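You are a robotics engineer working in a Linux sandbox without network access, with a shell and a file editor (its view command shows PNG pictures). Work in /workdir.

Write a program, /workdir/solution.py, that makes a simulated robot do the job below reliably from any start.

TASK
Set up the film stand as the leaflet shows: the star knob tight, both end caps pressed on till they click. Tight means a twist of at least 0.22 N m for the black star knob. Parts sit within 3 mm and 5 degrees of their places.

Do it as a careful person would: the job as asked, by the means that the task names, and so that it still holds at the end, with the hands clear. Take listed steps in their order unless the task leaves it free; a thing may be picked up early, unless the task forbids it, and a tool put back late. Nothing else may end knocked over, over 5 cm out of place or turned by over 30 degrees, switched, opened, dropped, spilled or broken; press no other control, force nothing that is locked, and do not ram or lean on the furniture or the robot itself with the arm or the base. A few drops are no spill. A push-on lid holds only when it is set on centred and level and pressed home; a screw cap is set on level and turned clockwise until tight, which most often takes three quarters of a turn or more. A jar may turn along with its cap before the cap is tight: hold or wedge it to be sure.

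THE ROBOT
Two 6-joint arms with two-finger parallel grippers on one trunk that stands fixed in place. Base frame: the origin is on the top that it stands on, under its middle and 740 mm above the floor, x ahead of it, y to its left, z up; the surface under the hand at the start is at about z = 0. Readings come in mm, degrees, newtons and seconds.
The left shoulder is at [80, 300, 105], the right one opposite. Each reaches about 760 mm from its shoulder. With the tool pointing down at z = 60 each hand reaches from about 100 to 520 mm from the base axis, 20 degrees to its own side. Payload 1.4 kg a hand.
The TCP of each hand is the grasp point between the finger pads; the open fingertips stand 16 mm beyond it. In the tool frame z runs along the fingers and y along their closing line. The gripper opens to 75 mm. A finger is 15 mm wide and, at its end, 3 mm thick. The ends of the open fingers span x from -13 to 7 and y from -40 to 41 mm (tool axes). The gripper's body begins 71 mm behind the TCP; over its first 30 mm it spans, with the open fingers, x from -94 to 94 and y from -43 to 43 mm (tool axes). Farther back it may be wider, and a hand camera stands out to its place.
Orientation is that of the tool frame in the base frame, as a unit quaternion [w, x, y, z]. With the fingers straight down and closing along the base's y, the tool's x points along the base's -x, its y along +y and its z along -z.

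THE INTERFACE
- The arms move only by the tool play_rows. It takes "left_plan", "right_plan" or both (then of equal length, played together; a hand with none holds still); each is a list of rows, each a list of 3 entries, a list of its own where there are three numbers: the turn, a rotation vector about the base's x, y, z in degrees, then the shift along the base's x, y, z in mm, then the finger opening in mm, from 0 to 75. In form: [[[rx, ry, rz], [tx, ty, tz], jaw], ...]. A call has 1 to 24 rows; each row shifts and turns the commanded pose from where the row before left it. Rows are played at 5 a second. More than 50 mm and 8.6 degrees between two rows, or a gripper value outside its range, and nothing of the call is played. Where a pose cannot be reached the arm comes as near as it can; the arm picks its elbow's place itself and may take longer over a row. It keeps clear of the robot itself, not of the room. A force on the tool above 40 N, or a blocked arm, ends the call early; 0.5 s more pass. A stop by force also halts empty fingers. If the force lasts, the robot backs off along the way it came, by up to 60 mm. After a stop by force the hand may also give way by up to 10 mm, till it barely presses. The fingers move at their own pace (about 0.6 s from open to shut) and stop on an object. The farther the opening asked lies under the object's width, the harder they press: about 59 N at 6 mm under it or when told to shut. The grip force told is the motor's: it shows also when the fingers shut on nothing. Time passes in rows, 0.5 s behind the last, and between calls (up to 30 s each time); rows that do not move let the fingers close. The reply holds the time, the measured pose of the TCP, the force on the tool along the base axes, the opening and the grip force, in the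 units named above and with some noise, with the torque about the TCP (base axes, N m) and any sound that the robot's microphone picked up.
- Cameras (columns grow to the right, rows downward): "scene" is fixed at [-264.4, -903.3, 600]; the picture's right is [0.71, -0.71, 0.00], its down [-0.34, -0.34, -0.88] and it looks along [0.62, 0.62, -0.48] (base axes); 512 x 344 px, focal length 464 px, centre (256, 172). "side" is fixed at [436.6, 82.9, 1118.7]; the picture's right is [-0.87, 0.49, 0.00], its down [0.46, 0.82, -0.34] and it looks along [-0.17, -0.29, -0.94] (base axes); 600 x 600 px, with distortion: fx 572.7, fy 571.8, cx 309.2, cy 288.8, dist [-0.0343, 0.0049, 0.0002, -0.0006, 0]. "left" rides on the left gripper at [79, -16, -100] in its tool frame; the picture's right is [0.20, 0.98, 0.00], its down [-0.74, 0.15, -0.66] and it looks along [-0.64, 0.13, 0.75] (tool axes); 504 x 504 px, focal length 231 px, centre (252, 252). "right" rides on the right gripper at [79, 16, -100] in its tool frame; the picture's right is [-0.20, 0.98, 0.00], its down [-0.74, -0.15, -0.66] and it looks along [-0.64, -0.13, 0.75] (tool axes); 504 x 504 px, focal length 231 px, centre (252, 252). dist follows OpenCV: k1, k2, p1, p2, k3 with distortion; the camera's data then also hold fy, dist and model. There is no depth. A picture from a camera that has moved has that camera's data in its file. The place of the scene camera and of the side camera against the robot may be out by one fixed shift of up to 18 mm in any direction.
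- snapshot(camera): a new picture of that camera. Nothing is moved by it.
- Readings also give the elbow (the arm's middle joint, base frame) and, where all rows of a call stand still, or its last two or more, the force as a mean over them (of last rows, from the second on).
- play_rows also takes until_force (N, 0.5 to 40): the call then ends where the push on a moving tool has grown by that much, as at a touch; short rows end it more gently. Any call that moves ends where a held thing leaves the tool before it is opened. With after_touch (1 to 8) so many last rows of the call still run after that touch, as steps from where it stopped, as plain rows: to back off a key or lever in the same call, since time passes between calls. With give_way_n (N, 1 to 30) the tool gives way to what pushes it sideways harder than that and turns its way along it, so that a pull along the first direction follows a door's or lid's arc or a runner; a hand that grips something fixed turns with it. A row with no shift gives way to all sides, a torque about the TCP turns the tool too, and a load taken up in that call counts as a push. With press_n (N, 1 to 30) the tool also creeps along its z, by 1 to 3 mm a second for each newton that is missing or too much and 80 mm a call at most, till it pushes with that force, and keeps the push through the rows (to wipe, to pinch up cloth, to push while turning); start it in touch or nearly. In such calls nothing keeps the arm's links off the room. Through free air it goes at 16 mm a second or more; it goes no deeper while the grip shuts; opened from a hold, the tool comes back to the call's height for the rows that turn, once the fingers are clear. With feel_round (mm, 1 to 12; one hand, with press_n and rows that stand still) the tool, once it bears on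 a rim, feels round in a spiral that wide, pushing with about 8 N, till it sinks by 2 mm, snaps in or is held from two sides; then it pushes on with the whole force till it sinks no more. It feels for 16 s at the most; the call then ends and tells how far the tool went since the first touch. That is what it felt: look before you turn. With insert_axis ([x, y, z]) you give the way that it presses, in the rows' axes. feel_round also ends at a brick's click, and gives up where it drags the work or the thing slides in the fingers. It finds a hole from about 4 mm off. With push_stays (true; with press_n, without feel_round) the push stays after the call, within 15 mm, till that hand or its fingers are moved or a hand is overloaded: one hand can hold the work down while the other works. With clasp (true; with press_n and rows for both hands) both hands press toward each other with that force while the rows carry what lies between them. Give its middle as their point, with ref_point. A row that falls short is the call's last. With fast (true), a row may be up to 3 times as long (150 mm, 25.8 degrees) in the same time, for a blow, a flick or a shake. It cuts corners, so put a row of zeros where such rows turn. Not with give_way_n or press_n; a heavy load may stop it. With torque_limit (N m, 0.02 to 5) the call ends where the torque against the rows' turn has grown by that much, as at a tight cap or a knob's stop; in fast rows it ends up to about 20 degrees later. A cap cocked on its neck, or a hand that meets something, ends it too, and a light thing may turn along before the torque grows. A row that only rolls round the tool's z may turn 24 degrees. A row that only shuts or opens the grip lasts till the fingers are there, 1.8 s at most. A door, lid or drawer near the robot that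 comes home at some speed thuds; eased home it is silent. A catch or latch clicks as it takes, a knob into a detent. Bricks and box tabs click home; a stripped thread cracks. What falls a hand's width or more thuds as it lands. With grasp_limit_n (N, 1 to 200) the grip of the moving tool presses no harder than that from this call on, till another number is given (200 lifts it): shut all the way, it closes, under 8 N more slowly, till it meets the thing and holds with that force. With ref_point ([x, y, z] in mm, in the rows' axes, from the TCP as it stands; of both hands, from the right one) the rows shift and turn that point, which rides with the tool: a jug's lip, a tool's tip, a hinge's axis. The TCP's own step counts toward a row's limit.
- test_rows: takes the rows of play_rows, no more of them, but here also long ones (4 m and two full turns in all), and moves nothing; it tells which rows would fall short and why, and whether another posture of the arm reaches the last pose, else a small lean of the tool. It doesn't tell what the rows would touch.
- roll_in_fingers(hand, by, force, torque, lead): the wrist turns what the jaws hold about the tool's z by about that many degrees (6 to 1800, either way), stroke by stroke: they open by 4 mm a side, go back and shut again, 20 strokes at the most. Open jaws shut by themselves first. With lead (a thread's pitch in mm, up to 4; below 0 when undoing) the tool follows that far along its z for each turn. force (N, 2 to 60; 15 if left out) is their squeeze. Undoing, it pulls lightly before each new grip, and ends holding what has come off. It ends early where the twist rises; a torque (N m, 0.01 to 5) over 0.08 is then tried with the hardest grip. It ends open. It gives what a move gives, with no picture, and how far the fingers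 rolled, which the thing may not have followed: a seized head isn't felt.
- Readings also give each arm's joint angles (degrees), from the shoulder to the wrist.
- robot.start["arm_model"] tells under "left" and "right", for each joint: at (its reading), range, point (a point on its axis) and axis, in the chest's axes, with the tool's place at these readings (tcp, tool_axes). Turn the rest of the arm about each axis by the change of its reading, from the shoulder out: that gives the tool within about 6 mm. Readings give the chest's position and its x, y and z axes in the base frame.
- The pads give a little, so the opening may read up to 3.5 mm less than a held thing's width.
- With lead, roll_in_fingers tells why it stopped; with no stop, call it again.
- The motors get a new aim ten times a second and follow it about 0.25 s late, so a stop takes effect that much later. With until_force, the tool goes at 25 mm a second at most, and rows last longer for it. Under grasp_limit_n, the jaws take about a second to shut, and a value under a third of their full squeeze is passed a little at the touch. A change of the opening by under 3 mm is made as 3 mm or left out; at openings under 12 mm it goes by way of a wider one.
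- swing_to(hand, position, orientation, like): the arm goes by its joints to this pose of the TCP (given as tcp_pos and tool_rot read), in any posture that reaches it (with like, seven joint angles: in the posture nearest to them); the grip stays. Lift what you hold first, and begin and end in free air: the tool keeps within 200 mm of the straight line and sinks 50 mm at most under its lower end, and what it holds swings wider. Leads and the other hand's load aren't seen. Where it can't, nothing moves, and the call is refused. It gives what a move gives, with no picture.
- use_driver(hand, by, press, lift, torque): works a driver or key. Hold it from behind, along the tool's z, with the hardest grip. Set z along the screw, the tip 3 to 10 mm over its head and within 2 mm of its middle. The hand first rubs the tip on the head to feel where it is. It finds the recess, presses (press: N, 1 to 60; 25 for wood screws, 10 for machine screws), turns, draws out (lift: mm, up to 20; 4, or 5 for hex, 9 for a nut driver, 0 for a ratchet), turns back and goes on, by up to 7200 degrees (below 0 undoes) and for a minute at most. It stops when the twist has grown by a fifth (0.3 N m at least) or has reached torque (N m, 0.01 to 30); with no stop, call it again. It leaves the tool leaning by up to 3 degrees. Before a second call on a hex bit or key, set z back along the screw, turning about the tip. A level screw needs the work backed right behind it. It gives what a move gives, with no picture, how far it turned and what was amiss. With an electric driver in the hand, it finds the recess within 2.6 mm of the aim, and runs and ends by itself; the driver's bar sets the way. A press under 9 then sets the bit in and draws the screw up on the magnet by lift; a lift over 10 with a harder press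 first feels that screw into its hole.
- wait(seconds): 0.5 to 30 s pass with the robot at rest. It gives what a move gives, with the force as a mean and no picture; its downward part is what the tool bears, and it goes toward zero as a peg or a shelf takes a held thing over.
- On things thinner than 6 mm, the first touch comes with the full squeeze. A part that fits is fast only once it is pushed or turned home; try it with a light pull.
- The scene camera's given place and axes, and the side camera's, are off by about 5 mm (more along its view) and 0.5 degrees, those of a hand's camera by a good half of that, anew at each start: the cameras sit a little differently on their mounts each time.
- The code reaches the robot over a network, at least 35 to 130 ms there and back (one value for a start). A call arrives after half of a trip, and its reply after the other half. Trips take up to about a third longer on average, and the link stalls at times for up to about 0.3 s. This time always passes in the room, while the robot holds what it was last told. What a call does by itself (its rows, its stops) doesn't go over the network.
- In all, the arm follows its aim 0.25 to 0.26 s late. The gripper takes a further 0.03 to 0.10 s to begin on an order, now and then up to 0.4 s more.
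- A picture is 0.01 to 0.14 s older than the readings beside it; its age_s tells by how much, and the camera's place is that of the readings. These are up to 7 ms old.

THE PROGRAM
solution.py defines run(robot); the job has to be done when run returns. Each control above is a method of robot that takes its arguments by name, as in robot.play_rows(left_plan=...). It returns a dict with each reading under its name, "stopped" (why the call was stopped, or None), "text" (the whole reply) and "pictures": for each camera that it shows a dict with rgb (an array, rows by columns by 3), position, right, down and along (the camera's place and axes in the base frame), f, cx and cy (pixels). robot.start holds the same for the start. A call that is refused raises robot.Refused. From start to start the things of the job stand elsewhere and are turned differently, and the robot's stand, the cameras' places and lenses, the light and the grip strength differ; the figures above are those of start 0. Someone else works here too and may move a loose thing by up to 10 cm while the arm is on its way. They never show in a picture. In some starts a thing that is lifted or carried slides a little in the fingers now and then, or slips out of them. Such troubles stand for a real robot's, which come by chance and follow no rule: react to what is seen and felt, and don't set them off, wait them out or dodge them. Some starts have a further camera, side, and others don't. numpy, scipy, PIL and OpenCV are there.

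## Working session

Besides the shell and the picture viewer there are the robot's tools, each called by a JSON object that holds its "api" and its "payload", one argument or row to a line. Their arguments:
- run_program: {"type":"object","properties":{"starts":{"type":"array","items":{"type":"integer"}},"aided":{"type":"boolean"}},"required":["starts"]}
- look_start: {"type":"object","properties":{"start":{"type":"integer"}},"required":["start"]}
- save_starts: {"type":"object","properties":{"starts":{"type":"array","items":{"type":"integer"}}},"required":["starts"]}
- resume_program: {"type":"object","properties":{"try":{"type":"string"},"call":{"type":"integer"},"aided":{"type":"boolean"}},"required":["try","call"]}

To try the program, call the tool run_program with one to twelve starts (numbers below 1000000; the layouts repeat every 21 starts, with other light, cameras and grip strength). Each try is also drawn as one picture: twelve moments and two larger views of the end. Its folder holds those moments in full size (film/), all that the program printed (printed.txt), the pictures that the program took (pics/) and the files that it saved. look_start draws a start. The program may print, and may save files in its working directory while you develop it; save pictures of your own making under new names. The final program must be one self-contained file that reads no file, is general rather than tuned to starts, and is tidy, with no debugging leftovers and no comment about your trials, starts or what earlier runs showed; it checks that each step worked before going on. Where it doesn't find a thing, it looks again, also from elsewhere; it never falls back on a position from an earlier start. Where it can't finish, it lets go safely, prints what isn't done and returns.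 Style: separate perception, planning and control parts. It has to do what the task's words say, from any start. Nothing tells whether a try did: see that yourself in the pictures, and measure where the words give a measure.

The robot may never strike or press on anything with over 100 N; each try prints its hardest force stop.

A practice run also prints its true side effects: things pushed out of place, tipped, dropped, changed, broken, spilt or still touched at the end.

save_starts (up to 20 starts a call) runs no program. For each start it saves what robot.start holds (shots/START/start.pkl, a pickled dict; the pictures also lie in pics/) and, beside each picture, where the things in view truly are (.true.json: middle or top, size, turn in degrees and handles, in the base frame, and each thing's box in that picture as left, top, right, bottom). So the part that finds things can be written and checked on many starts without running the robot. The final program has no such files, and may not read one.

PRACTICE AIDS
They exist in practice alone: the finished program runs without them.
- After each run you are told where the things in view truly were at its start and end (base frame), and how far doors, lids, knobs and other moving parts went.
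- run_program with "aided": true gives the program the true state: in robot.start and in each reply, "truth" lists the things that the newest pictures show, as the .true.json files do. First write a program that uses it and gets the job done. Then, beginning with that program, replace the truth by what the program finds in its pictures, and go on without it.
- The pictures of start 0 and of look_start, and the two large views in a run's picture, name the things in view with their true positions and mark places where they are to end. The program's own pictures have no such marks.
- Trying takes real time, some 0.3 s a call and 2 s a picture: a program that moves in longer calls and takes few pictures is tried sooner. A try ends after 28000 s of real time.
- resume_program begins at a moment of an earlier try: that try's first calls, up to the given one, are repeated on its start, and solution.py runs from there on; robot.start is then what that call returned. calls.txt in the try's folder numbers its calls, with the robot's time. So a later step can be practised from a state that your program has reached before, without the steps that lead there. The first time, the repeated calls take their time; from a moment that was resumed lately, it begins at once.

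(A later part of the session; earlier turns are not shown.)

{"api": "run_program", "payload": {
  "starts": [187,208,229,250]
}}

```text
start 187: the program ran to its end; ended at 251 s after 135 calls; force stops 0; side effects: none; picture: runs/050_start187/film.png
truly, at the start (base frame, mm): cork brake disc middle [499.0, 417.0, 5.0], turned 60.0 degrees; red core plug middle [751.0, 280.0, 15.0], turned 161.0 degrees; black film roll middle [515.0, 148.0, 30.0], turned -128.0 degrees; yellow core plug middle [674.0, 458.0, 15.0], turned -119.0 degrees; steel pressure ring middle [315.0, 296.0, 5.0], turned 43.0 degrees; white guide roller middle [403.0, 205.0, 50.0], turned -168.0 degrees; white guide roller middle [436.0, 55.0, 38.0], turned 135.0 degrees; tie bar middle [354.0, -167.0, 5.0], turned -143.0 degrees; black star knob middle [223.0, -186.0, 12.0], turned -170.0 degrees; green end cap middle [230.0, 132.0, 8.0], turned 3.0 degrees; green end cap middle [139.0, 76.0, 8.0], turned 113.0 degrees; roller holder middle [272.0, -39.0, 20.0], turned -135.0 degrees; leaflet middle [598.0, -8.0, 133.0], turned -138.0 degrees
truly, at the end (base frame, mm): cork brake disc middle [438.0, 198.0, 17.0], turned 26.0 degrees; red core plug middle [438.0, 198.0, 37.0], turned 133.0 degrees; black film roll middle [515.0, 148.0, 30.0], turned -128.0 degrees; yellow core plug middle [674.0, 458.0, 15.0], turned -119.0 degrees; steel pressure ring middle [315.0, 296.0, 5.0], turned 43.0 degrees; white guide roller middle [370.0, 399.0, 38.0], turned -135.0 degrees; white guide roller middle [436.0, 55.0, 38.0], turned 135.0 degrees; tie bar middle [354.0, -167.0, 5.0], turned -143.0 degrees; black star knob middle [223.0, -186.0, 12.0], turned -170.0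 degrees; green end cap middle [230.0, 132.0, 8.0], turned 3.0 degrees; green end cap middle [139.0, 76.0, 8.0], turned 113.0 degrees; roller holder middle [272.0, -39.0, 20.0], turned -135.0 degrees

start 208: the program ran to its end; ended at 273 s after 144 calls; force stops 0; side effects: none; picture: runs/050_start208/film.png
truly, at the start (base frame, mm): cork brake disc middle [499.0, 417.0, 5.0], turned 60.0 degrees; red core plug middle [751.0, 280.0, 15.0], turned 161.0 degrees; black film roll middle [515.0, 148.0, 30.0], turned -128.0 degrees; yellow core plug middle [674.0, 458.0, 15.0], turned -119.0 degrees; steel pressure ring middle [315.0, 296.0, 5.0], turned 43.0 degrees; white guide roller middle [403.0, 205.0, 50.0], turned -168.0 degrees; white guide roller middle [436.0, 55.0, 38.0], turned 135.0 degrees; tie bar middle [354.0, -167.0, 5.0], turned -143.0 degrees; black star knob middle [223.0, -186.0, 12.0], turned -170.0 degrees; green end cap middle [230.0, 132.0, 8.0], turned 3.0 degrees; green end cap middle [139.0, 76.0, 8.0], turned 113.0 degrees; roller holder middle [272.0, -39.0, 20.0], turned -135.0 degrees; leaflet middle [598.0, -8.0, 133.0], turned -138.0 degrees
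truly, at the end (base frame, mm): cork brake disc middle [439.0, 198.0, 17.0], turned 21.0 degrees; red core plug middle [439.0, 198.0, 37.0], turned 146.0 degrees; black film roll middle [515.0, 148.0, 30.0], turned -128.0 degrees; yellow core plug middle [674.0, 458.0, 15.0], turned -119.0 degrees; steel pressure ring middle [315.0, 296.0, 5.0], turned 43.0 degrees; white guide roller middle [368.0, 399.0, 38.0], turned -134.0 degrees; white guide roller middle [436.0, 55.0, 38.0], turned 135.0 degrees; tie bar middle [354.0, -167.0, 5.0], turned -143.0 degrees; black star knob middle [223.0, -186.0, 12.0], turned -170.0 degrees; green end cap middle [230.0, 132.0, 8.0], turned 3.0 degrees; green end cap middle [139.0, 76.0, 8.0], turned 113.0 degrees; roller holder middle [272.0, -39.0, 20.0], turned -135.0 degrees
Setback: the cork brake disc is not where it was.

start 229: the program ran to its end; ended at 252 s after 136 calls; force stops 0; side effects: none; picture: runs/050_start229/film.png
truly, at the start (base frame, mm): cork brake disc middle [499.0, 417.0, 5.0], turned 60.0 degrees; red core plug middle [751.0, 280.0, 15.0], turned 161.0 degrees; black film roll middle [515.0, 148.0, 30.0], turned -128.0 degrees; yellow core plug middle [674.0, 458.0, 15.0], turned -119.0 degrees; steel pressure ring middle [315.0, 296.0, 5.0], turned 43.0 degrees; white guide roller middle [403.0, 205.0, 50.0], turned -168.0 degrees; white guide roller middle [436.0, 55.0, 38.0], turned 135.0 degrees; tie bar middle [354.0, -167.0, 5.0], turned -143.0 degrees; black star knob middle [223.0, -186.0, 12.0], turned -170.0 degrees; green end cap middle [230.0, 132.0, 8.0], turned 3.0 degrees; green end cap middle [139.0, 76.0, 8.0], turned 113.0 degrees; roller holder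 middle [272.0, -39.0, 20.0], turned -135.0 degrees; leaflet middle [598.0, -8.0, 133.0], turned -138.0 degrees
truly, at the end (base frame, mm): cork brake disc middle [438.0, 198.0, 17.0], turned 41.0 degrees; red core plug middle [439.0, 197.0, 37.0], turned 147.0 degrees; black film roll middle [515.0, 148.0, 30.0], turned -128.0 degrees; yellow core plug middle [674.0, 458.0, 15.0], turned -119.0 degrees; steel pressure ring middle [315.0, 296.0, 5.0], turned 43.0 degrees; white guide roller middle [409.0, 360.0, 38.0], turned -143.0 degrees; white guide roller middle [436.0, 55.0, 38.0], turned 135.0 degrees; tie bar middle [354.0, -167.0, 5.0], turned -143.0 degrees; black star knob middle [223.0, -186.0, 12.0], turned -170.0 degrees; green end cap middle [230.0, 132.0, 8.0], turned 3.0 degrees; green end cap middle [139.0, 76.0, 8.0], turned 113.0 degrees; roller holder middle [272.0, -39.0, 20.0], turned -135.0 degrees

start 250: the program ran to its end; ended at 259 s after 135 calls; force stops 0; side effects: none; picture: runs/050_start250/film.png
truly, at the start (base frame, mm): cork brake disc middle [499.0, 417.0, 5.0], turned 60.0 degrees; red core plug middle [751.0, 280.0, 15.0], turned 161.0 degrees; black film roll middle [515.0, 148.0, 30.0], turned -128.0 degrees; yellow core plug middle [674.0, 458.0, 15.0], turned -119.0 degrees; steel pressure ring middle [315.0, 296.0, 5.0], turned 43.0 degrees; white guide roller middle [403.0, 205.0, 50.0], turned -168.0 degrees; white guide roller middle [436.0, 55.0, 38.0], turned 135.0 degrees; tie bar middle [354.0, -167.0, 5.0], turned -143.0 degrees; black star knob middle [223.0, -186.0, 12.0], turned -170.0 degrees; green end cap middle [230.0, 132.0, 8.0], turned 3.0 degrees; green end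 cap middle [139.0, 76.0, 8.0], turned 113.0 degrees; roller holder middle [272.0, -39.0, 20.0], turned -135.0 degrees; leaflet middle [598.0, -8.0, 133.0], turned -138.0 degrees
truly, at the end (base frame, mm): cork brake disc middle [438.0, 197.0, 17.0], turned 26.0 degrees; red core plug middle [439.0, 198.0, 37.0], turned 141.0 degrees; black film roll middle [515.0, 148.0, 30.0], turned -128.0 degrees; yellow core plug middle [674.0, 458.0, 15.0], turned -119.0 degrees; steel pressure ring middle [315.0, 296.0, 5.0], turned 43.0 degrees; white guide roller middle [369.0, 398.0, 38.0], turned -137.0 degrees; white guide roller middle [436.0, 55.0, 38.0], turned 135.0 degrees; tie bar middle [354.0, -167.0, 5.0], turned -143.0 degrees; black star knob middle [223.0, -186.0, 12.0], turned -170.0 degrees; green end cap middle [230.0, 132.0, 8.0], turned 3.0 degrees; green end cap middle [139.0, 76.0, 8.0], turned 113.0 degrees; roller holder middle [272.0, -39.0, 20.0], turned -135.0 degrees
```

```bash
cd /workdir && for s in 187 208 229 250; do grep -A24 "PLAN drag" runs/050_start$s/log.txt | grep -E "PLAN|obs|press_n|grip|until_force': 12|load" | head -11| cut -c1-170; echo; done
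```

```text
[87 148s] PLAN drag red core plug [756. 285.  15.] ('left', array([-47.,  16.,   0.]), 55)
[89 182s] obs red core plug s0.84 sh1.00 [753.  283.3   3.1] [752.6 283.3   1.7]
[90 184s] grip 0.0
[93 188s]    l 8 [0 0 0] {'press_n': 5} [748.6, 276.9, 42.7] F [-0.2, -0.4, 2.6] M [-0.03, 0.05, -0.03] w 0.0 []
[94 192s]    l 14 [-48.   16.3  -0.1] {'press_n': 5} [712.7, 292.4, 41.1] F [4.6, -1.7, 6.0] M [0.02, 0.04, 0.04] w 0.0 []
[97 194s] obs red core plug s0.81 sh1.00 [707.3 297.7   2.2] [707.1 297.7   1.7]
[97 194s] PLAN red core plug [707.13 297.7    1.65] left tilt 46 cost 18.2 lift 30/30 back 0 skew 0 from 0deg/tool 46 PARK [510. 340.   0.] at 0deg
[99 202s] obs red core plug s0.81 sh1.00 [705.3 295.2   0.5] [705.4 295.2   0.8]
[101 204s] obs red core plug s0.70 sh1.00 [706.1 295.2   2.6] [705.7 295.2   1.4]
[102 205s]    l 4 [  2.9   0.2 -10. ] {'until_force': 12} [697.1, 290.7, 33.3] F [4.5, -0.2, 0.1] M [0.01, 0.05, 0.03] w 71.0 []
[103 207s] grip 35.9

[96 170s] PLAN drag red core plug [753. 282.  15.] ('left', array([-47.,  16.,   0.]), 55)
[98 204s] obs red core plug s0.88 sh1.00 [753.  280.9   3.2] [752.6 280.9   1.7]
[99 205s] grip 0.0
[102 210s]    l 8 [0 0 0] {'press_n': 5} [747.8, 279.8, 42.5] F [-3.0, -0.5, 2.8] M [-0.02, 0.01, -0.01] w 0.0 []
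[103 214s]    l 14 [-47.4  16.3  -0. ] {'press_n': 5} [712.1, 295.4, 40.8] F [4.8, -0.9, 5.7] M [0.02, 0.02, 0.05] w 0.0 []
[106 216s] obs red core plug s0.84 sh1.00 [706.2 297.1   2.9] [705.9 297.1   2.2]
[106 216s] PLAN red core plug [705.95 297.08   2.19] left tilt 46 cost 18.0 lift 30/30 back 0 skew 0 from 0deg/tool 46 PARK [510. 340.   0.] at 0deg
[108 224s] obs red core plug s0.83 sh1.00 [705.1 296.    1.3] [705.1 296.    1.4]
[110 226s] obs red core plug s0.79 sh1.00 [705.6 296.5   2.5] [705.3 296.3   1.6]
[111 228s]    l 4 [  3.1  -1.1 -12. ] {'until_force': 12} [696.1, 295.3, 32.0] F [5.7, 0.3, 0.3] M [-0.01, 0.05, -0.01] w 71.0 []
[112 229s] grip 35.0

[87 146s] PLAN drag red core plug [752. 282.  15.] ('left', array([-48.,  13.,   0.]), 55)
[89 179s] obs red core plug s0.88 sh1.00 [752.  283.4   3.3] [751.7 283.4   1.9]
[90 181s] grip 0.0
[93 186s]    l 8 [0 0 0] {'press_n': 5} [746.9, 281.6, 43.0] F [-5.0, 0.2, 3.1] M [-0.01, 0.01, 0.0] w 0.0 []
[94 189s]    l 14 [-48.7  12.9  -0.1] {'press_n': 5} [710.0, 292.7, 40.8] F [1.2, -1.1, 4.7] M [0.0, 0.02, 0.02] w 0.0 []
[97 191s] obs red core plug s0.84 sh1.00 [703.2 294.5   2.5] [703.  294.5   2. ]
[97 191s] PLAN red core plug [702.99 294.47   1.95] left tilt 40 cost 21.0 lift 30/30 back 45 skew 0 from 0deg/tool 40 PARK [210.  40.   0.] at 0deg
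[99 198s] obs red core plug s0.93 sh1.00 [702.7 292.2   0.8] [702.7 292.2   0.9]
[101 200s] obs red core plug s0.86 sh1.00 [702.6 292.2   0.6] [702.6 292.2   0.7]
[102 202s]    l 7 [ 15.9   0.4 -17.9] {'until_force': 12} [695.7, 288.9, 21.4] F [-6.2, 0.0, -1.0] M [-0.01, -0.04, -0.04] w 70.7 []
[103 204s] grip 51.1

[87 154s] PLAN drag red core plug [755. 283.  15.] ('left', array([-47.,  16.,   0.]), 55)
[89 187s] obs red core plug s0.84 sh1.00 [753.4 280.8   3.3] [753.  280.8   1.8]
[90 189s] grip 0.0
[93 194s]    l 8 [0 0 0] {'press_n': 5} [748.1, 277.6, 42.7] F [2.7, 0.3, 4.6] M [-0.03, 0.05, -0.04] w 0.0 []
[94 197s]    l 14 [-47.6  16.3  -0.1] {'press_n': 5} [712.0, 292.9, 41.3] F [5.2, -0.4, 5.6] M [0.05, 0.01, 0.02] w 0.0 []
[97 200s] obs red core plug s0.83 sh1.00 [707.8 296.3   2.7] [707.6 296.3   2.1]
[97 200s] PLAN red core plug [707.58 296.33   2.09] left tilt 46 cost 18.1 lift 30/30 back 0 skew 0 from 0deg/tool 46 PARK [510. 340.   0.] at 0deg
[99 209s] obs red core plug s0.81 sh1.00 [706.7 296.    1.2] [706.7 296.    1.2]
[101 211s] obs red core plug s0.74 sh1.00 [707.4 294.9   2.4] [707.  295.5   1.6]
[102 212s]    l 4 [  2.6  -0.8 -12.4] {'until_force': 12} [697.2, 293.2, 32.1] F [2.7, -0.3, -0.2] M [0.04, -0.02, -0.01] w 71.0 []
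[103 214s] grip 35.6
```

```bash
cd /workdir; sed -n 1,58p src/s1_geometry.py; cat src/s3_vision.py; sed -n 1,96p src/s4_scene.py; bash mk.sh
```

```text
"""Sets up the film stand as its leaflet shows.

Units are millimetres, degrees, newtons and seconds; a pose is a 4 x 4 matrix.
The file has six parts: geometry, models, perception, planning, control and the task.
"""
import itertools
from contextlib import contextmanager
from dataclasses import dataclass, field, replace
from functools import lru_cache, partial

import cv2
import numpy as np
from scipy import ndimage
from scipy.cluster.vq import kmeans, vq
from scipy.linalg import block_diag
from scipy.spatial import ConvexHull
from scipy.spatial.transform import Rotation


# ======================================================================================
# Geometry and the arms' kinematics
# ======================================================================================

UP = np.array([0.0, 0.0, 1.0])


def vec(*values):
    return np.array(values, float)


def norm(v):
    return np.linalg.norm(v, axis=-1)


def wrap(angle, period=360.0):
    return (angle + period / 2) % period - period / 2


def heading(v):
    return np.degrees(np.arctan2(v[1], v[0]))


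def direction(yaw):
    return vec(np.cos(np.radians(yaw)), np.sin(np.radians(yaw)), 0)


def angle_between(a, b):
    return np.degrees(np.arccos(np.clip(a @ b / (norm(a) * norm(b)), -1, 1)))


def shift(x, y=None, z=None):
    pose = np.eye(4)
    pose[:3, 3] = x if y is None else (x, y, z)
    return pose


def turn(axis, angle):
    """A rotation about the x (0), y (1) or z (2) axis; many at once for many angles."""


# ======================================================================================
# Perception: fitting shapes to pictures
# ======================================================================================

def sample(image, pixels, method=cv2.INTER_LINEAR):
    """The image's values at a two-dimensional array of pixel positions."""
    return cv2.remap(image, pixels.astype(np.float32), None, method, borderMode=cv2.BORDER_REPLICATE)


LEVELS = np.arange(1024.0)
LIGHT = np.where(LEVELS > 10, ((LEVELS + 14) / 269) ** 2.4, LEVELS / 3295)  # the light that an sRGB level stands for


def colour_cast(rgb):
    """A hand camera's colour cast, judged by the body of the gripper, which it always has in view."""
    cast = LIGHT[np.asarray(rgb)[410:490, 200:300]].mean((0, 1)) / (1, 1, 0.85)
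    return cast / cast.prod() ** (1 / 3)


def balanced(rgb, cast):
    """A picture without its colour cast. Clipped channels are filled in from the others, as for a pale colour."""
    image = cv2.LUT(rgb, np.interp(LIGHT[:256, None, None] / cast, LIGHT, LEVELS).astype(np.float32) + 0.1)
    spots = np.nonzero(rgb > 248)[:2]
    values, clipped = image[spots], rgb[spots] > 248
    low = np.where(clipped, values.max(1, keepdims=True), values).min(1, keepdims=True)
    high = np.where(clipped, low, values).max(1, keepdims=True)
    image[spots] = np.maximum(values, clipped * low ** 2 / high)
    return image


class Picture:
    """A hand camera's picture and how the arm stood for it. Edges are worked out only where they are asked for."""

    def __init__(self, hand, data, joints, jaw, cast=1.0):
        self.hand, self.joints, self.jaw = hand, joints, jaw
        self.raw, self.cast = np.ascontiguousarray(data["rgb"], np.uint8), cast
        self.focal, self.centre = data["f"], vec(data["cx"], data["cy"]) - 0.5
        self.size = vec(*self.raw.shape[1::-1])
        self.masks = {}

    def tones(self):
        """Logarithmic brightness, greenness and warmth."""
        mix = np.float32([[0.3, 0.5, 0.2], [-0.5, 1, -0.5], [0.5, 0, -0.5]])
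        return cv2.transform(np.log(balanced(cv2.GaussianBlur(self.raw, (0, 0), 0.8), self.cast) + 4), mix)

    def window(self, pixels):
        """The first pixel and the slices of a window round a two-dimensional array of pixel positions."""
        low = np.clip(pixels.min((0, 1)) - 12, 0, self.size - 4).astype(int)
        high = np.maximum(pixels.max((0, 1)) + 13, low + 4).astype(int)
        return low, np.s_[low[1]:high[1], low[0]:high[0]]

    def slopes(self, window):
        """Gradients of brightness and of two colour differences, against the local brightness."""
        mix = np.float32([[0.3, 0.5, 0.2], [-0.8, 1.6, -0.8], [0.7, 0, -0.7]])
        image = cv2.GaussianBlur(cv2.transform(balanced(self.raw[window], self.cast), mix), (0, 0), 0.6)
        level = cv2.GaussianBlur(image[..., 0], (0, 0), 6)[..., None] + 40
        return [cv2.Scharr(image, -1, dx, 1 - dx) / (32 * level) for dx in (1, 0)]

    def edge_field(self, window):
        """Edge strength from 0 to 1 as a vector that turns twice as fast as the edge."""
        gx, gy = self.slopes(window)
        doubled = [product @ np.ones(3, np.float32) for product in (gx * gx - gy * gy, 2 * gx * gy)]
        return np.dstack(doubled / (cv2.magnitude(*doubled) + 0.035 ** 2))

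    def pixels(self, points):
        """Where points given in the camera's axes appear."""
        return points[..., :2] / np.maximum(points[..., 2:], 1) * self.focal + self.centre

    def rays(self, pixels):
        flat = (pixels - self.centre) / self.focal
        return np.concatenate([flat, np.ones_like(flat[..., :1])], -1)

    def inside(self, pixels, border=3):
        return np.all((pixels > border) & (pixels < self.size - 1 - border), -1)

    def nearest_edges(self, pixels, normals, reach):
        """How far along each normal the best edge lies, and how clear it is from 0 to 1."""
        steps = np.arange(-reach - 1, reach + 1.01, 0.5)
        line = pixels[:, None] + normals[:, None] * steps[:, None]
        corner, window = self.window(line)
        gx, gy = (sample(slope, line - corner, cv2.INTER_CUBIC) for slope in self.slopes(window))
        nx, ny = normals.T[:, :, None, None]
        across, lengthwise = norm(gx * nx + gy * ny), norm(gx * ny - gy * nx)
        before, here, after = across[:, :-2], across[:, 1:-1], across[:, 2:]
        power = np.maximum(here ** 2 - 3 * lengthwise[:, 1:-1] ** 2, 0)
        clear = (here >= before) * (here >= after) * power / (power + 0.02 ** 2)
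        best = (clear * here ** 0.5 * np.exp(-(steps[1:-1] / reach) ** 2)).argmax(1)
        a, b, c, clear = (v[np.arange(len(best)), best] for v in (before, here, after, clear))
        return steps[best + 1] + 0.25 * np.clip((c - a) / (2 * b - a - c + 1e-9), -1, 1), clear


@dataclass
class View:
    """A picture with its camera's place, the colour masks for it and what may hide things in it."""
    picture: Picture
    camera: np.ndarray
    table_tone: np.ndarray
    screens: list = field(default_factory=list)

    def mask(self, colour, window=np.s_[:]):
        """Ones where the picture has a colour."""
        masks = self.picture.masks
        if not masks:
            masks.update({name: np.packbits(mask, 1) for name, mask in colour_masks(self.picture, self.table_tone)})
        return np.unpackbits(masks[colour], 1, self.picture.raw.shape[1])[window].astype(np.float32)

    def pixels(self, points):
        return self.picture.pixels(apply(inverse(self.camera), points))

    def ground(self, pixels, height):
        """Where the rays through pixels come down to a height."""
        rays = self.picture.rays(pixels) @ self.camera[:3, :3].T
        drop = (height - self.camera[2, 3]) / np.minimum(rays[..., 2:], -0.02)
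        return self.camera[:3, 3] + rays * drop

    def open_to(self, points):
        """Which points lie in the picture and are hidden by none of the screens."""
        eye = self.camera[:3, 3]
        shown = self.picture.inside(self.pixels(points))
        for shape, pose, swell in self.screens:
            if shown.any():
                shown[shown] = shape.entry(
                    apply(inverse(pose), eye), (points[shown] - eye) @ pose[:3, :3], swell) > 1
        return shown


class Outline:
    """The edges of a shape as a view would show them, and how they move when it is nudged."""

    def __init__(self, view, shape, pose, most=160):
        eye = apply(inverse(pose), view.camera[:3, 3])
        edges = shape.edges
        facing = np.einsum("nij,nj->ni", edges[:, 2:], eye - edges[:, 0]) > 0
        bend = (edges[:, 2] * edges[:, 3]).sum(1)
        border = facing[:, 0] != facing[:, 1]
        keep = border | (facing.all(1) & ((bend < 0.6) | (bend > 0.99999)))
        edges, border = edges[keep], border[keep]
        rays = edges[:, 0] - eye
        length = norm(np.cross(rays, edges[:, 1])) / norm(rays) ** 2 * view.picture.focal
        count = np.cumsum(length) // max(2.0, length.sum() / (1.5 * most))
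        keep = np.diff(count, prepend=-1) > 0
        edges, border, rays = edges[keep], border[keep], rays[keep]
        entry = shape.entry(eye, rays, -0.25)
        points, outer = apply(pose, edges[:, 0]), border & np.isinf(entry)
        shown = entry > 1
        if shape.smooth:
            shown &= outer | np.all(edges[:, 2] == edges[:, 3], 1)
        keep = shown & view.open_to(points)
        self.share, self.outer = keep.sum() / max(1, shown.sum()), outer[keep]
        edges, rays, points = edges[keep], rays[keep], points[keep]
        facing = np.einsum("nij,nj->ni", edges[:, 2:], rays) < 0
        self.on_top = self.outer & np.any(facing & (edges[:, 2:] @ pose[2, :3] > 0.7), 1)
        normals = np.cross(rays, edges[:, 1])
        normals *= np.where((normals * edges[:, 2:].sum(1)).sum(1) < 0, -1, 1)[:, None]
        normals = (normals @ pose[:3, :3].T @ view.camera[:3, :3])[:, :2]
        self.normals = normals / (norm(normals)[:, None] + 1e-9)
        self.points, self.pixels = points, view.pixels(points)
        arms = points - pose[:3, 3]
        moves = [np.broadcast_to(axis, arms.shape) for axis in np.eye(3)]
        moves += [np.radians(np.cross(axis, arms)) for axis in np.eye(3)]
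        self.motion = np.stack([view.pixels(points + move * 0.01) - self.pixels for move in moves], -1) * 100

    def scores(self, view, steps, colour, blur):
        """How well edges and colour agree with the outline after each of the steps."""
        pixels = self.pixels + np.einsum("nik,sk->sni", self.motion, steps)
        corner, window = view.picture.window(pixels)
        edges, mask = (cv2.GaussianBlur(image, (0, 0), blur)
                       for image in (view.picture.edge_field(window), view.mask(colour, window)))
        (nx, ny), step, pixels = self.normals.T, self.normals * (1.5 + blur / 2), pixels - corner
        doubled = sample(edges, pixels)
        score = doubled[..., 0] * (nx * nx - ny * ny) + doubled[..., 1] * 2 * nx * ny
        score += self.outer * (sample(mask, pixels - step) - 0.7 * sample(mask, pixels + step))
        return score.mean(1)


@dataclass
class Fit:
    """A shape's pose in one view.

    Support is the share of its outline that the picture confirms. Tint is the share that has its colour,
    all round or else along its top: the sides of a pale thing may take on the table's tone.
    """
    pose: np.ndarray
    cov: np.ndarray
    support: float = 0.0
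    tint: float = 0.0
    share: float = 0.0
    count: int = 0

    @property
    def quality(self):
        return self.support * min(1.0, self.tint / 0.55)


def search_pose(view, shape, colour, pose, cov):
    """Draws poses from the prior and narrows in on those that match the picture best."""
    random = np.random.default_rng(0)
    weights, step, scatter = np.linalg.inv(cov), np.zeros(6), cov
    for _ in range(6):
        outline = Outline(view, shape, nudge(pose, step), most=70)
        if len(outline.pixels) < 8:
            break
        wander = np.sqrt(np.einsum("nik,kl,nil->n", outline.motion, scatter, outline.motion).mean())
        if wander < 0.9:
            break
        trials = random.standard_normal((900 if wander > 5 else 300, 6)) @ np.linalg.cholesky(scatter).T * 1.4
        trials[0] = 0
        scores = outline.scores(view, trials, colour, np.clip(wander / 4, 0.7, 3))
        scores -= 0.006 * np.einsum("si,ij,sj->s", trials + step, weights, trials + step)
        best = trials[np.argsort(-scores)[:12]]
        scatter = 0.5 * np.cov(best.T) + 0.12 * scatter
        step = step + best[0]
    return step


def fit_pose(view, shape, colour, pose, cov, search=True):
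    """The most likely pose of a shape, given a prior pose, its covariance and the view."""
    step = np.r_[search_pose(view, shape, colour, pose, cov) if search else np.zeros(6), 0]
    prior = block_diag(np.linalg.inv(cov), 1 / 0.15 ** 2)
    for reach in (2.5, 2.0, 1.5, 1.5):
        outline = Outline(view, shape, nudge(pose, step[:6]))
        if len(outline.pixels) < 8:
            return Fit(pose, cov)
        offsets, clear = view.picture.nearest_edges(outline.pixels, outline.normals, reach)
        slopes = np.c_[np.einsum("ni,nik->nk", outline.normals, outline.motion), outline.outer]
        offsets, change = offsets - step[6] * outline.outer, np.zeros(7)
        for scale in (reach / 2, reach / 3, reach / 4):
            weights = clear / (1 + ((offsets - slopes @ change) / scale) ** 2) ** 2 / 0.4 ** 2
            information = slopes.T @ (slopes * weights[:, None]) + prior
            change = np.linalg.solve(information, slopes.T @ (weights * offsets) - prior @ step)
        step += change
    agreed = (np.abs(offsets - slopes @ change) < 0.8) & (clear > 0.35)
    tints = sample(view.mask(colour), (outline.pixels - 2 * outline.normals)[None])[0]
    tint = max(tints[part].sum() / max(3, part.sum()) for part in (outline.outer, outline.on_top))
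    return Fit(nudge(pose, step[:6]), np.linalg.inv(information)[:6, :6],
               agreed.mean(), tint, outline.share, len(agreed))


def colour_masks(picture, table_tone):
    """Each colour's name and its pixels, judged against the table's tone so that the light drops out."""
    level, green, warm = cv2.split(picture.tones() - np.float32([0, *table_tone]))
    like_table = (np.abs(green) < 0.05) & (np.abs(warm) < 0.09)
    light = level - np.percentile(level[like_table] if like_table.sum() > 2000 else level, 70)
    yield "table", like_table & (light > -1.0)
    yield "blue", (warm < -0.2) & (green < 0.15)
    yield "red", (green < -0.24) & (warm > 0.07)
    yield "yellow", (warm > 0.3) & (green > 0.08) & (green > warm - 0.33)
    yield "brown", (warm > 0.15) & (green < warm - 0.19) & (green > -0.22) & (green < 0.12)
    yield "green", (green > 0.2) & (warm < 0.15) & (light > -1.8)
    yield "black", light < -0.85
    yield "dusky", (light < -0.6) & (np.abs(green) < 0.16) & (np.abs(warm - 0.1) < 0.2) | (light < -1.6)
    yield "paper", (green < -0.06) & (green > -0.25) & (np.abs(warm) < 0.25) & (light > -0.3)
    yield "pale", (green < -0.04) & (green > -0.25) & (warm > -0.25) & (warm < 0.12) & (light > -0.9)


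# ======================================================================================
# Perception: calibration and the state of the table
# ======================================================================================

class Calibration:
    """A Kalman filter over the errors of both arms and the poses of some things.

    An arm's errors are six joint offsets, a nudge of the whole arm and a nudge of its camera. The whole arm is
    nudged about where the tool is in the home posture, and the joint offsets do not shift the tool there.
    """

    HOME = vec(0, 25, 72, 83, 0, 0)
    USUAL_ERRORS = vec(0, 1.1, -0.6, 1, 0, 0, 0, 0, 0, 0, -1.1, 0, 0, 0, 0, 0, 0, 0)
    ARM_ERRORS = spread(0.8, 0.4, 0.7, 2.5, 1.7, 2, 2, 2.5, 2.5, 0.25, 0.25, 0.1, 2.3, 2.3, 2.3, 0.25, 0.25, 0.25)
    PICTURE_ERRORS = spread(0.06, 0.08, *[0.06] * 4, 0.1, 0.1, 0.1, 0, 0, 0, 0.1, 0.1, 0.1, 0.03, 0.03, 0.03)
    SHAPE_ERRORS = spread(0.2, 0.2, 0.2, 0.15, 0.15, 0.15)

    def __init__(self):
        self.errors = {hand: self.USUAL_ERRORS.copy() for hand in HANDS}
        self.things = []
        self.cov = block_diag(self.ARM_ERRORS, self.ARM_ERRORS)

    def offset(self, hand, errors):
        read, true = forward(hand, [self.HOME, self.HOME + errors[:6]])[:, :3, 3]
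        return nudge(shift(read), errors[6:12]) @ shift(-true)

    def links(self, hand, joints, extra=0):
        """Where the arm's links truly are at these readings. The upper arm stays on its base."""
        errors = self.errors[hand] + extra
        offset, (upper, *others) = self.offset(hand, errors), link_poses(hand, joints + errors[:6])
        return [upper] + [offset @ link for link in others]

    def tool(self, hand, joints):
        return self.links(hand, joints)[3]

    def joints(self, hand, poses, margin=2.0):
        """The readings at which the tool truly has these poses; NaN where out of reach."""
        errors = self.errors[hand]
        joints = solve_joints(hand, inverse(self.offset(hand, errors)) @ poses) - errors[:6]
        return within_limits(hand, joints, margin)

    def camera(self, picture, extra=0):
        mount = nudge(CAMERA_MOUNT[picture.hand], (self.errors[picture.hand] + extra)[12:])
        return self.links(picture.hand, picture.joints, extra)[3] @ mount

    def span(self, owner):
        if owner in HANDS:
            return slice(0, 18) if owner == "left" else slice(18, 36)
        first = 36 + 6 * self.things.index(owner)
        return slice(first, first + 6)

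    def track(self, thing, cov):
        """Starts to follow a thing from its present pose: the stand for good, a part in place of the last."""
        self.things = self.things[:1] + [thing]
        size = self.span(thing).start
        self.cov = block_diag(self.cov[:size, :size], cov)

    def slopes(self, picture, pose):
        """How a pose seems to move in a picture with each of the arm's errors."""
        camera = self.camera(picture)
        return np.array([difference(camera @ inverse(self.camera(picture, step)) @ pose, pose)
                         for step in np.eye(18) * 0.01]).T * 100

    def doubt(self, picture, pose, thing=None, in_hand=False):
        """How a pose as seen in a picture depends on the filter's state, and its covariance."""
        slopes = self.slopes(picture, pose)
        if in_hand:
            slopes[:, :12] = 0
        rows = np.zeros((6, len(self.cov)))
        rows[:, self.span(picture.hand)] = slopes
        if thing:
            rows[:, self.span(thing)] = np.eye(6)
        return rows, rows @ self.cov @ rows.T + slopes @ self.PICTURE_ERRORS @ slopes.T + self.SHAPE_ERRORS

    def learn(self, rows, cov, pose, fit):
        """Takes in a fit that was made from the prior (pose, cov), unless it is far-fetched."""
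        step, weights = difference(fit.pose, pose), np.linalg.inv(cov)
        if step @ weights @ step > 40:
            return False
        gain = self.cov @ rows.T @ weights
        change = gain @ step
        self.cov = self.cov - gain @ (cov - fit.cov) @ gain.T
        for hand in HANDS:
            self.errors[hand] += change[self.span(hand)]
        for thing in self.things:
            thing.pose = nudge(thing.pose, change[self.span(thing)])
        return True


def table_tone(pictures):
    """The table's greenness and warmth in a camera: the commonest tone among the pale greens."""
    tones = np.vstack([picture.tones()[:220:4, ::4].reshape(-1, 3) for picture in pictures])
    tones = tones[tones[:, 0] > np.log(70), 1:]
    counts, greens, warms = np.histogram2d(*tones.T, [np.arange(0.08, 0.33, 0.01), np.arange(-0.25, 0.3, 0.02)])
```

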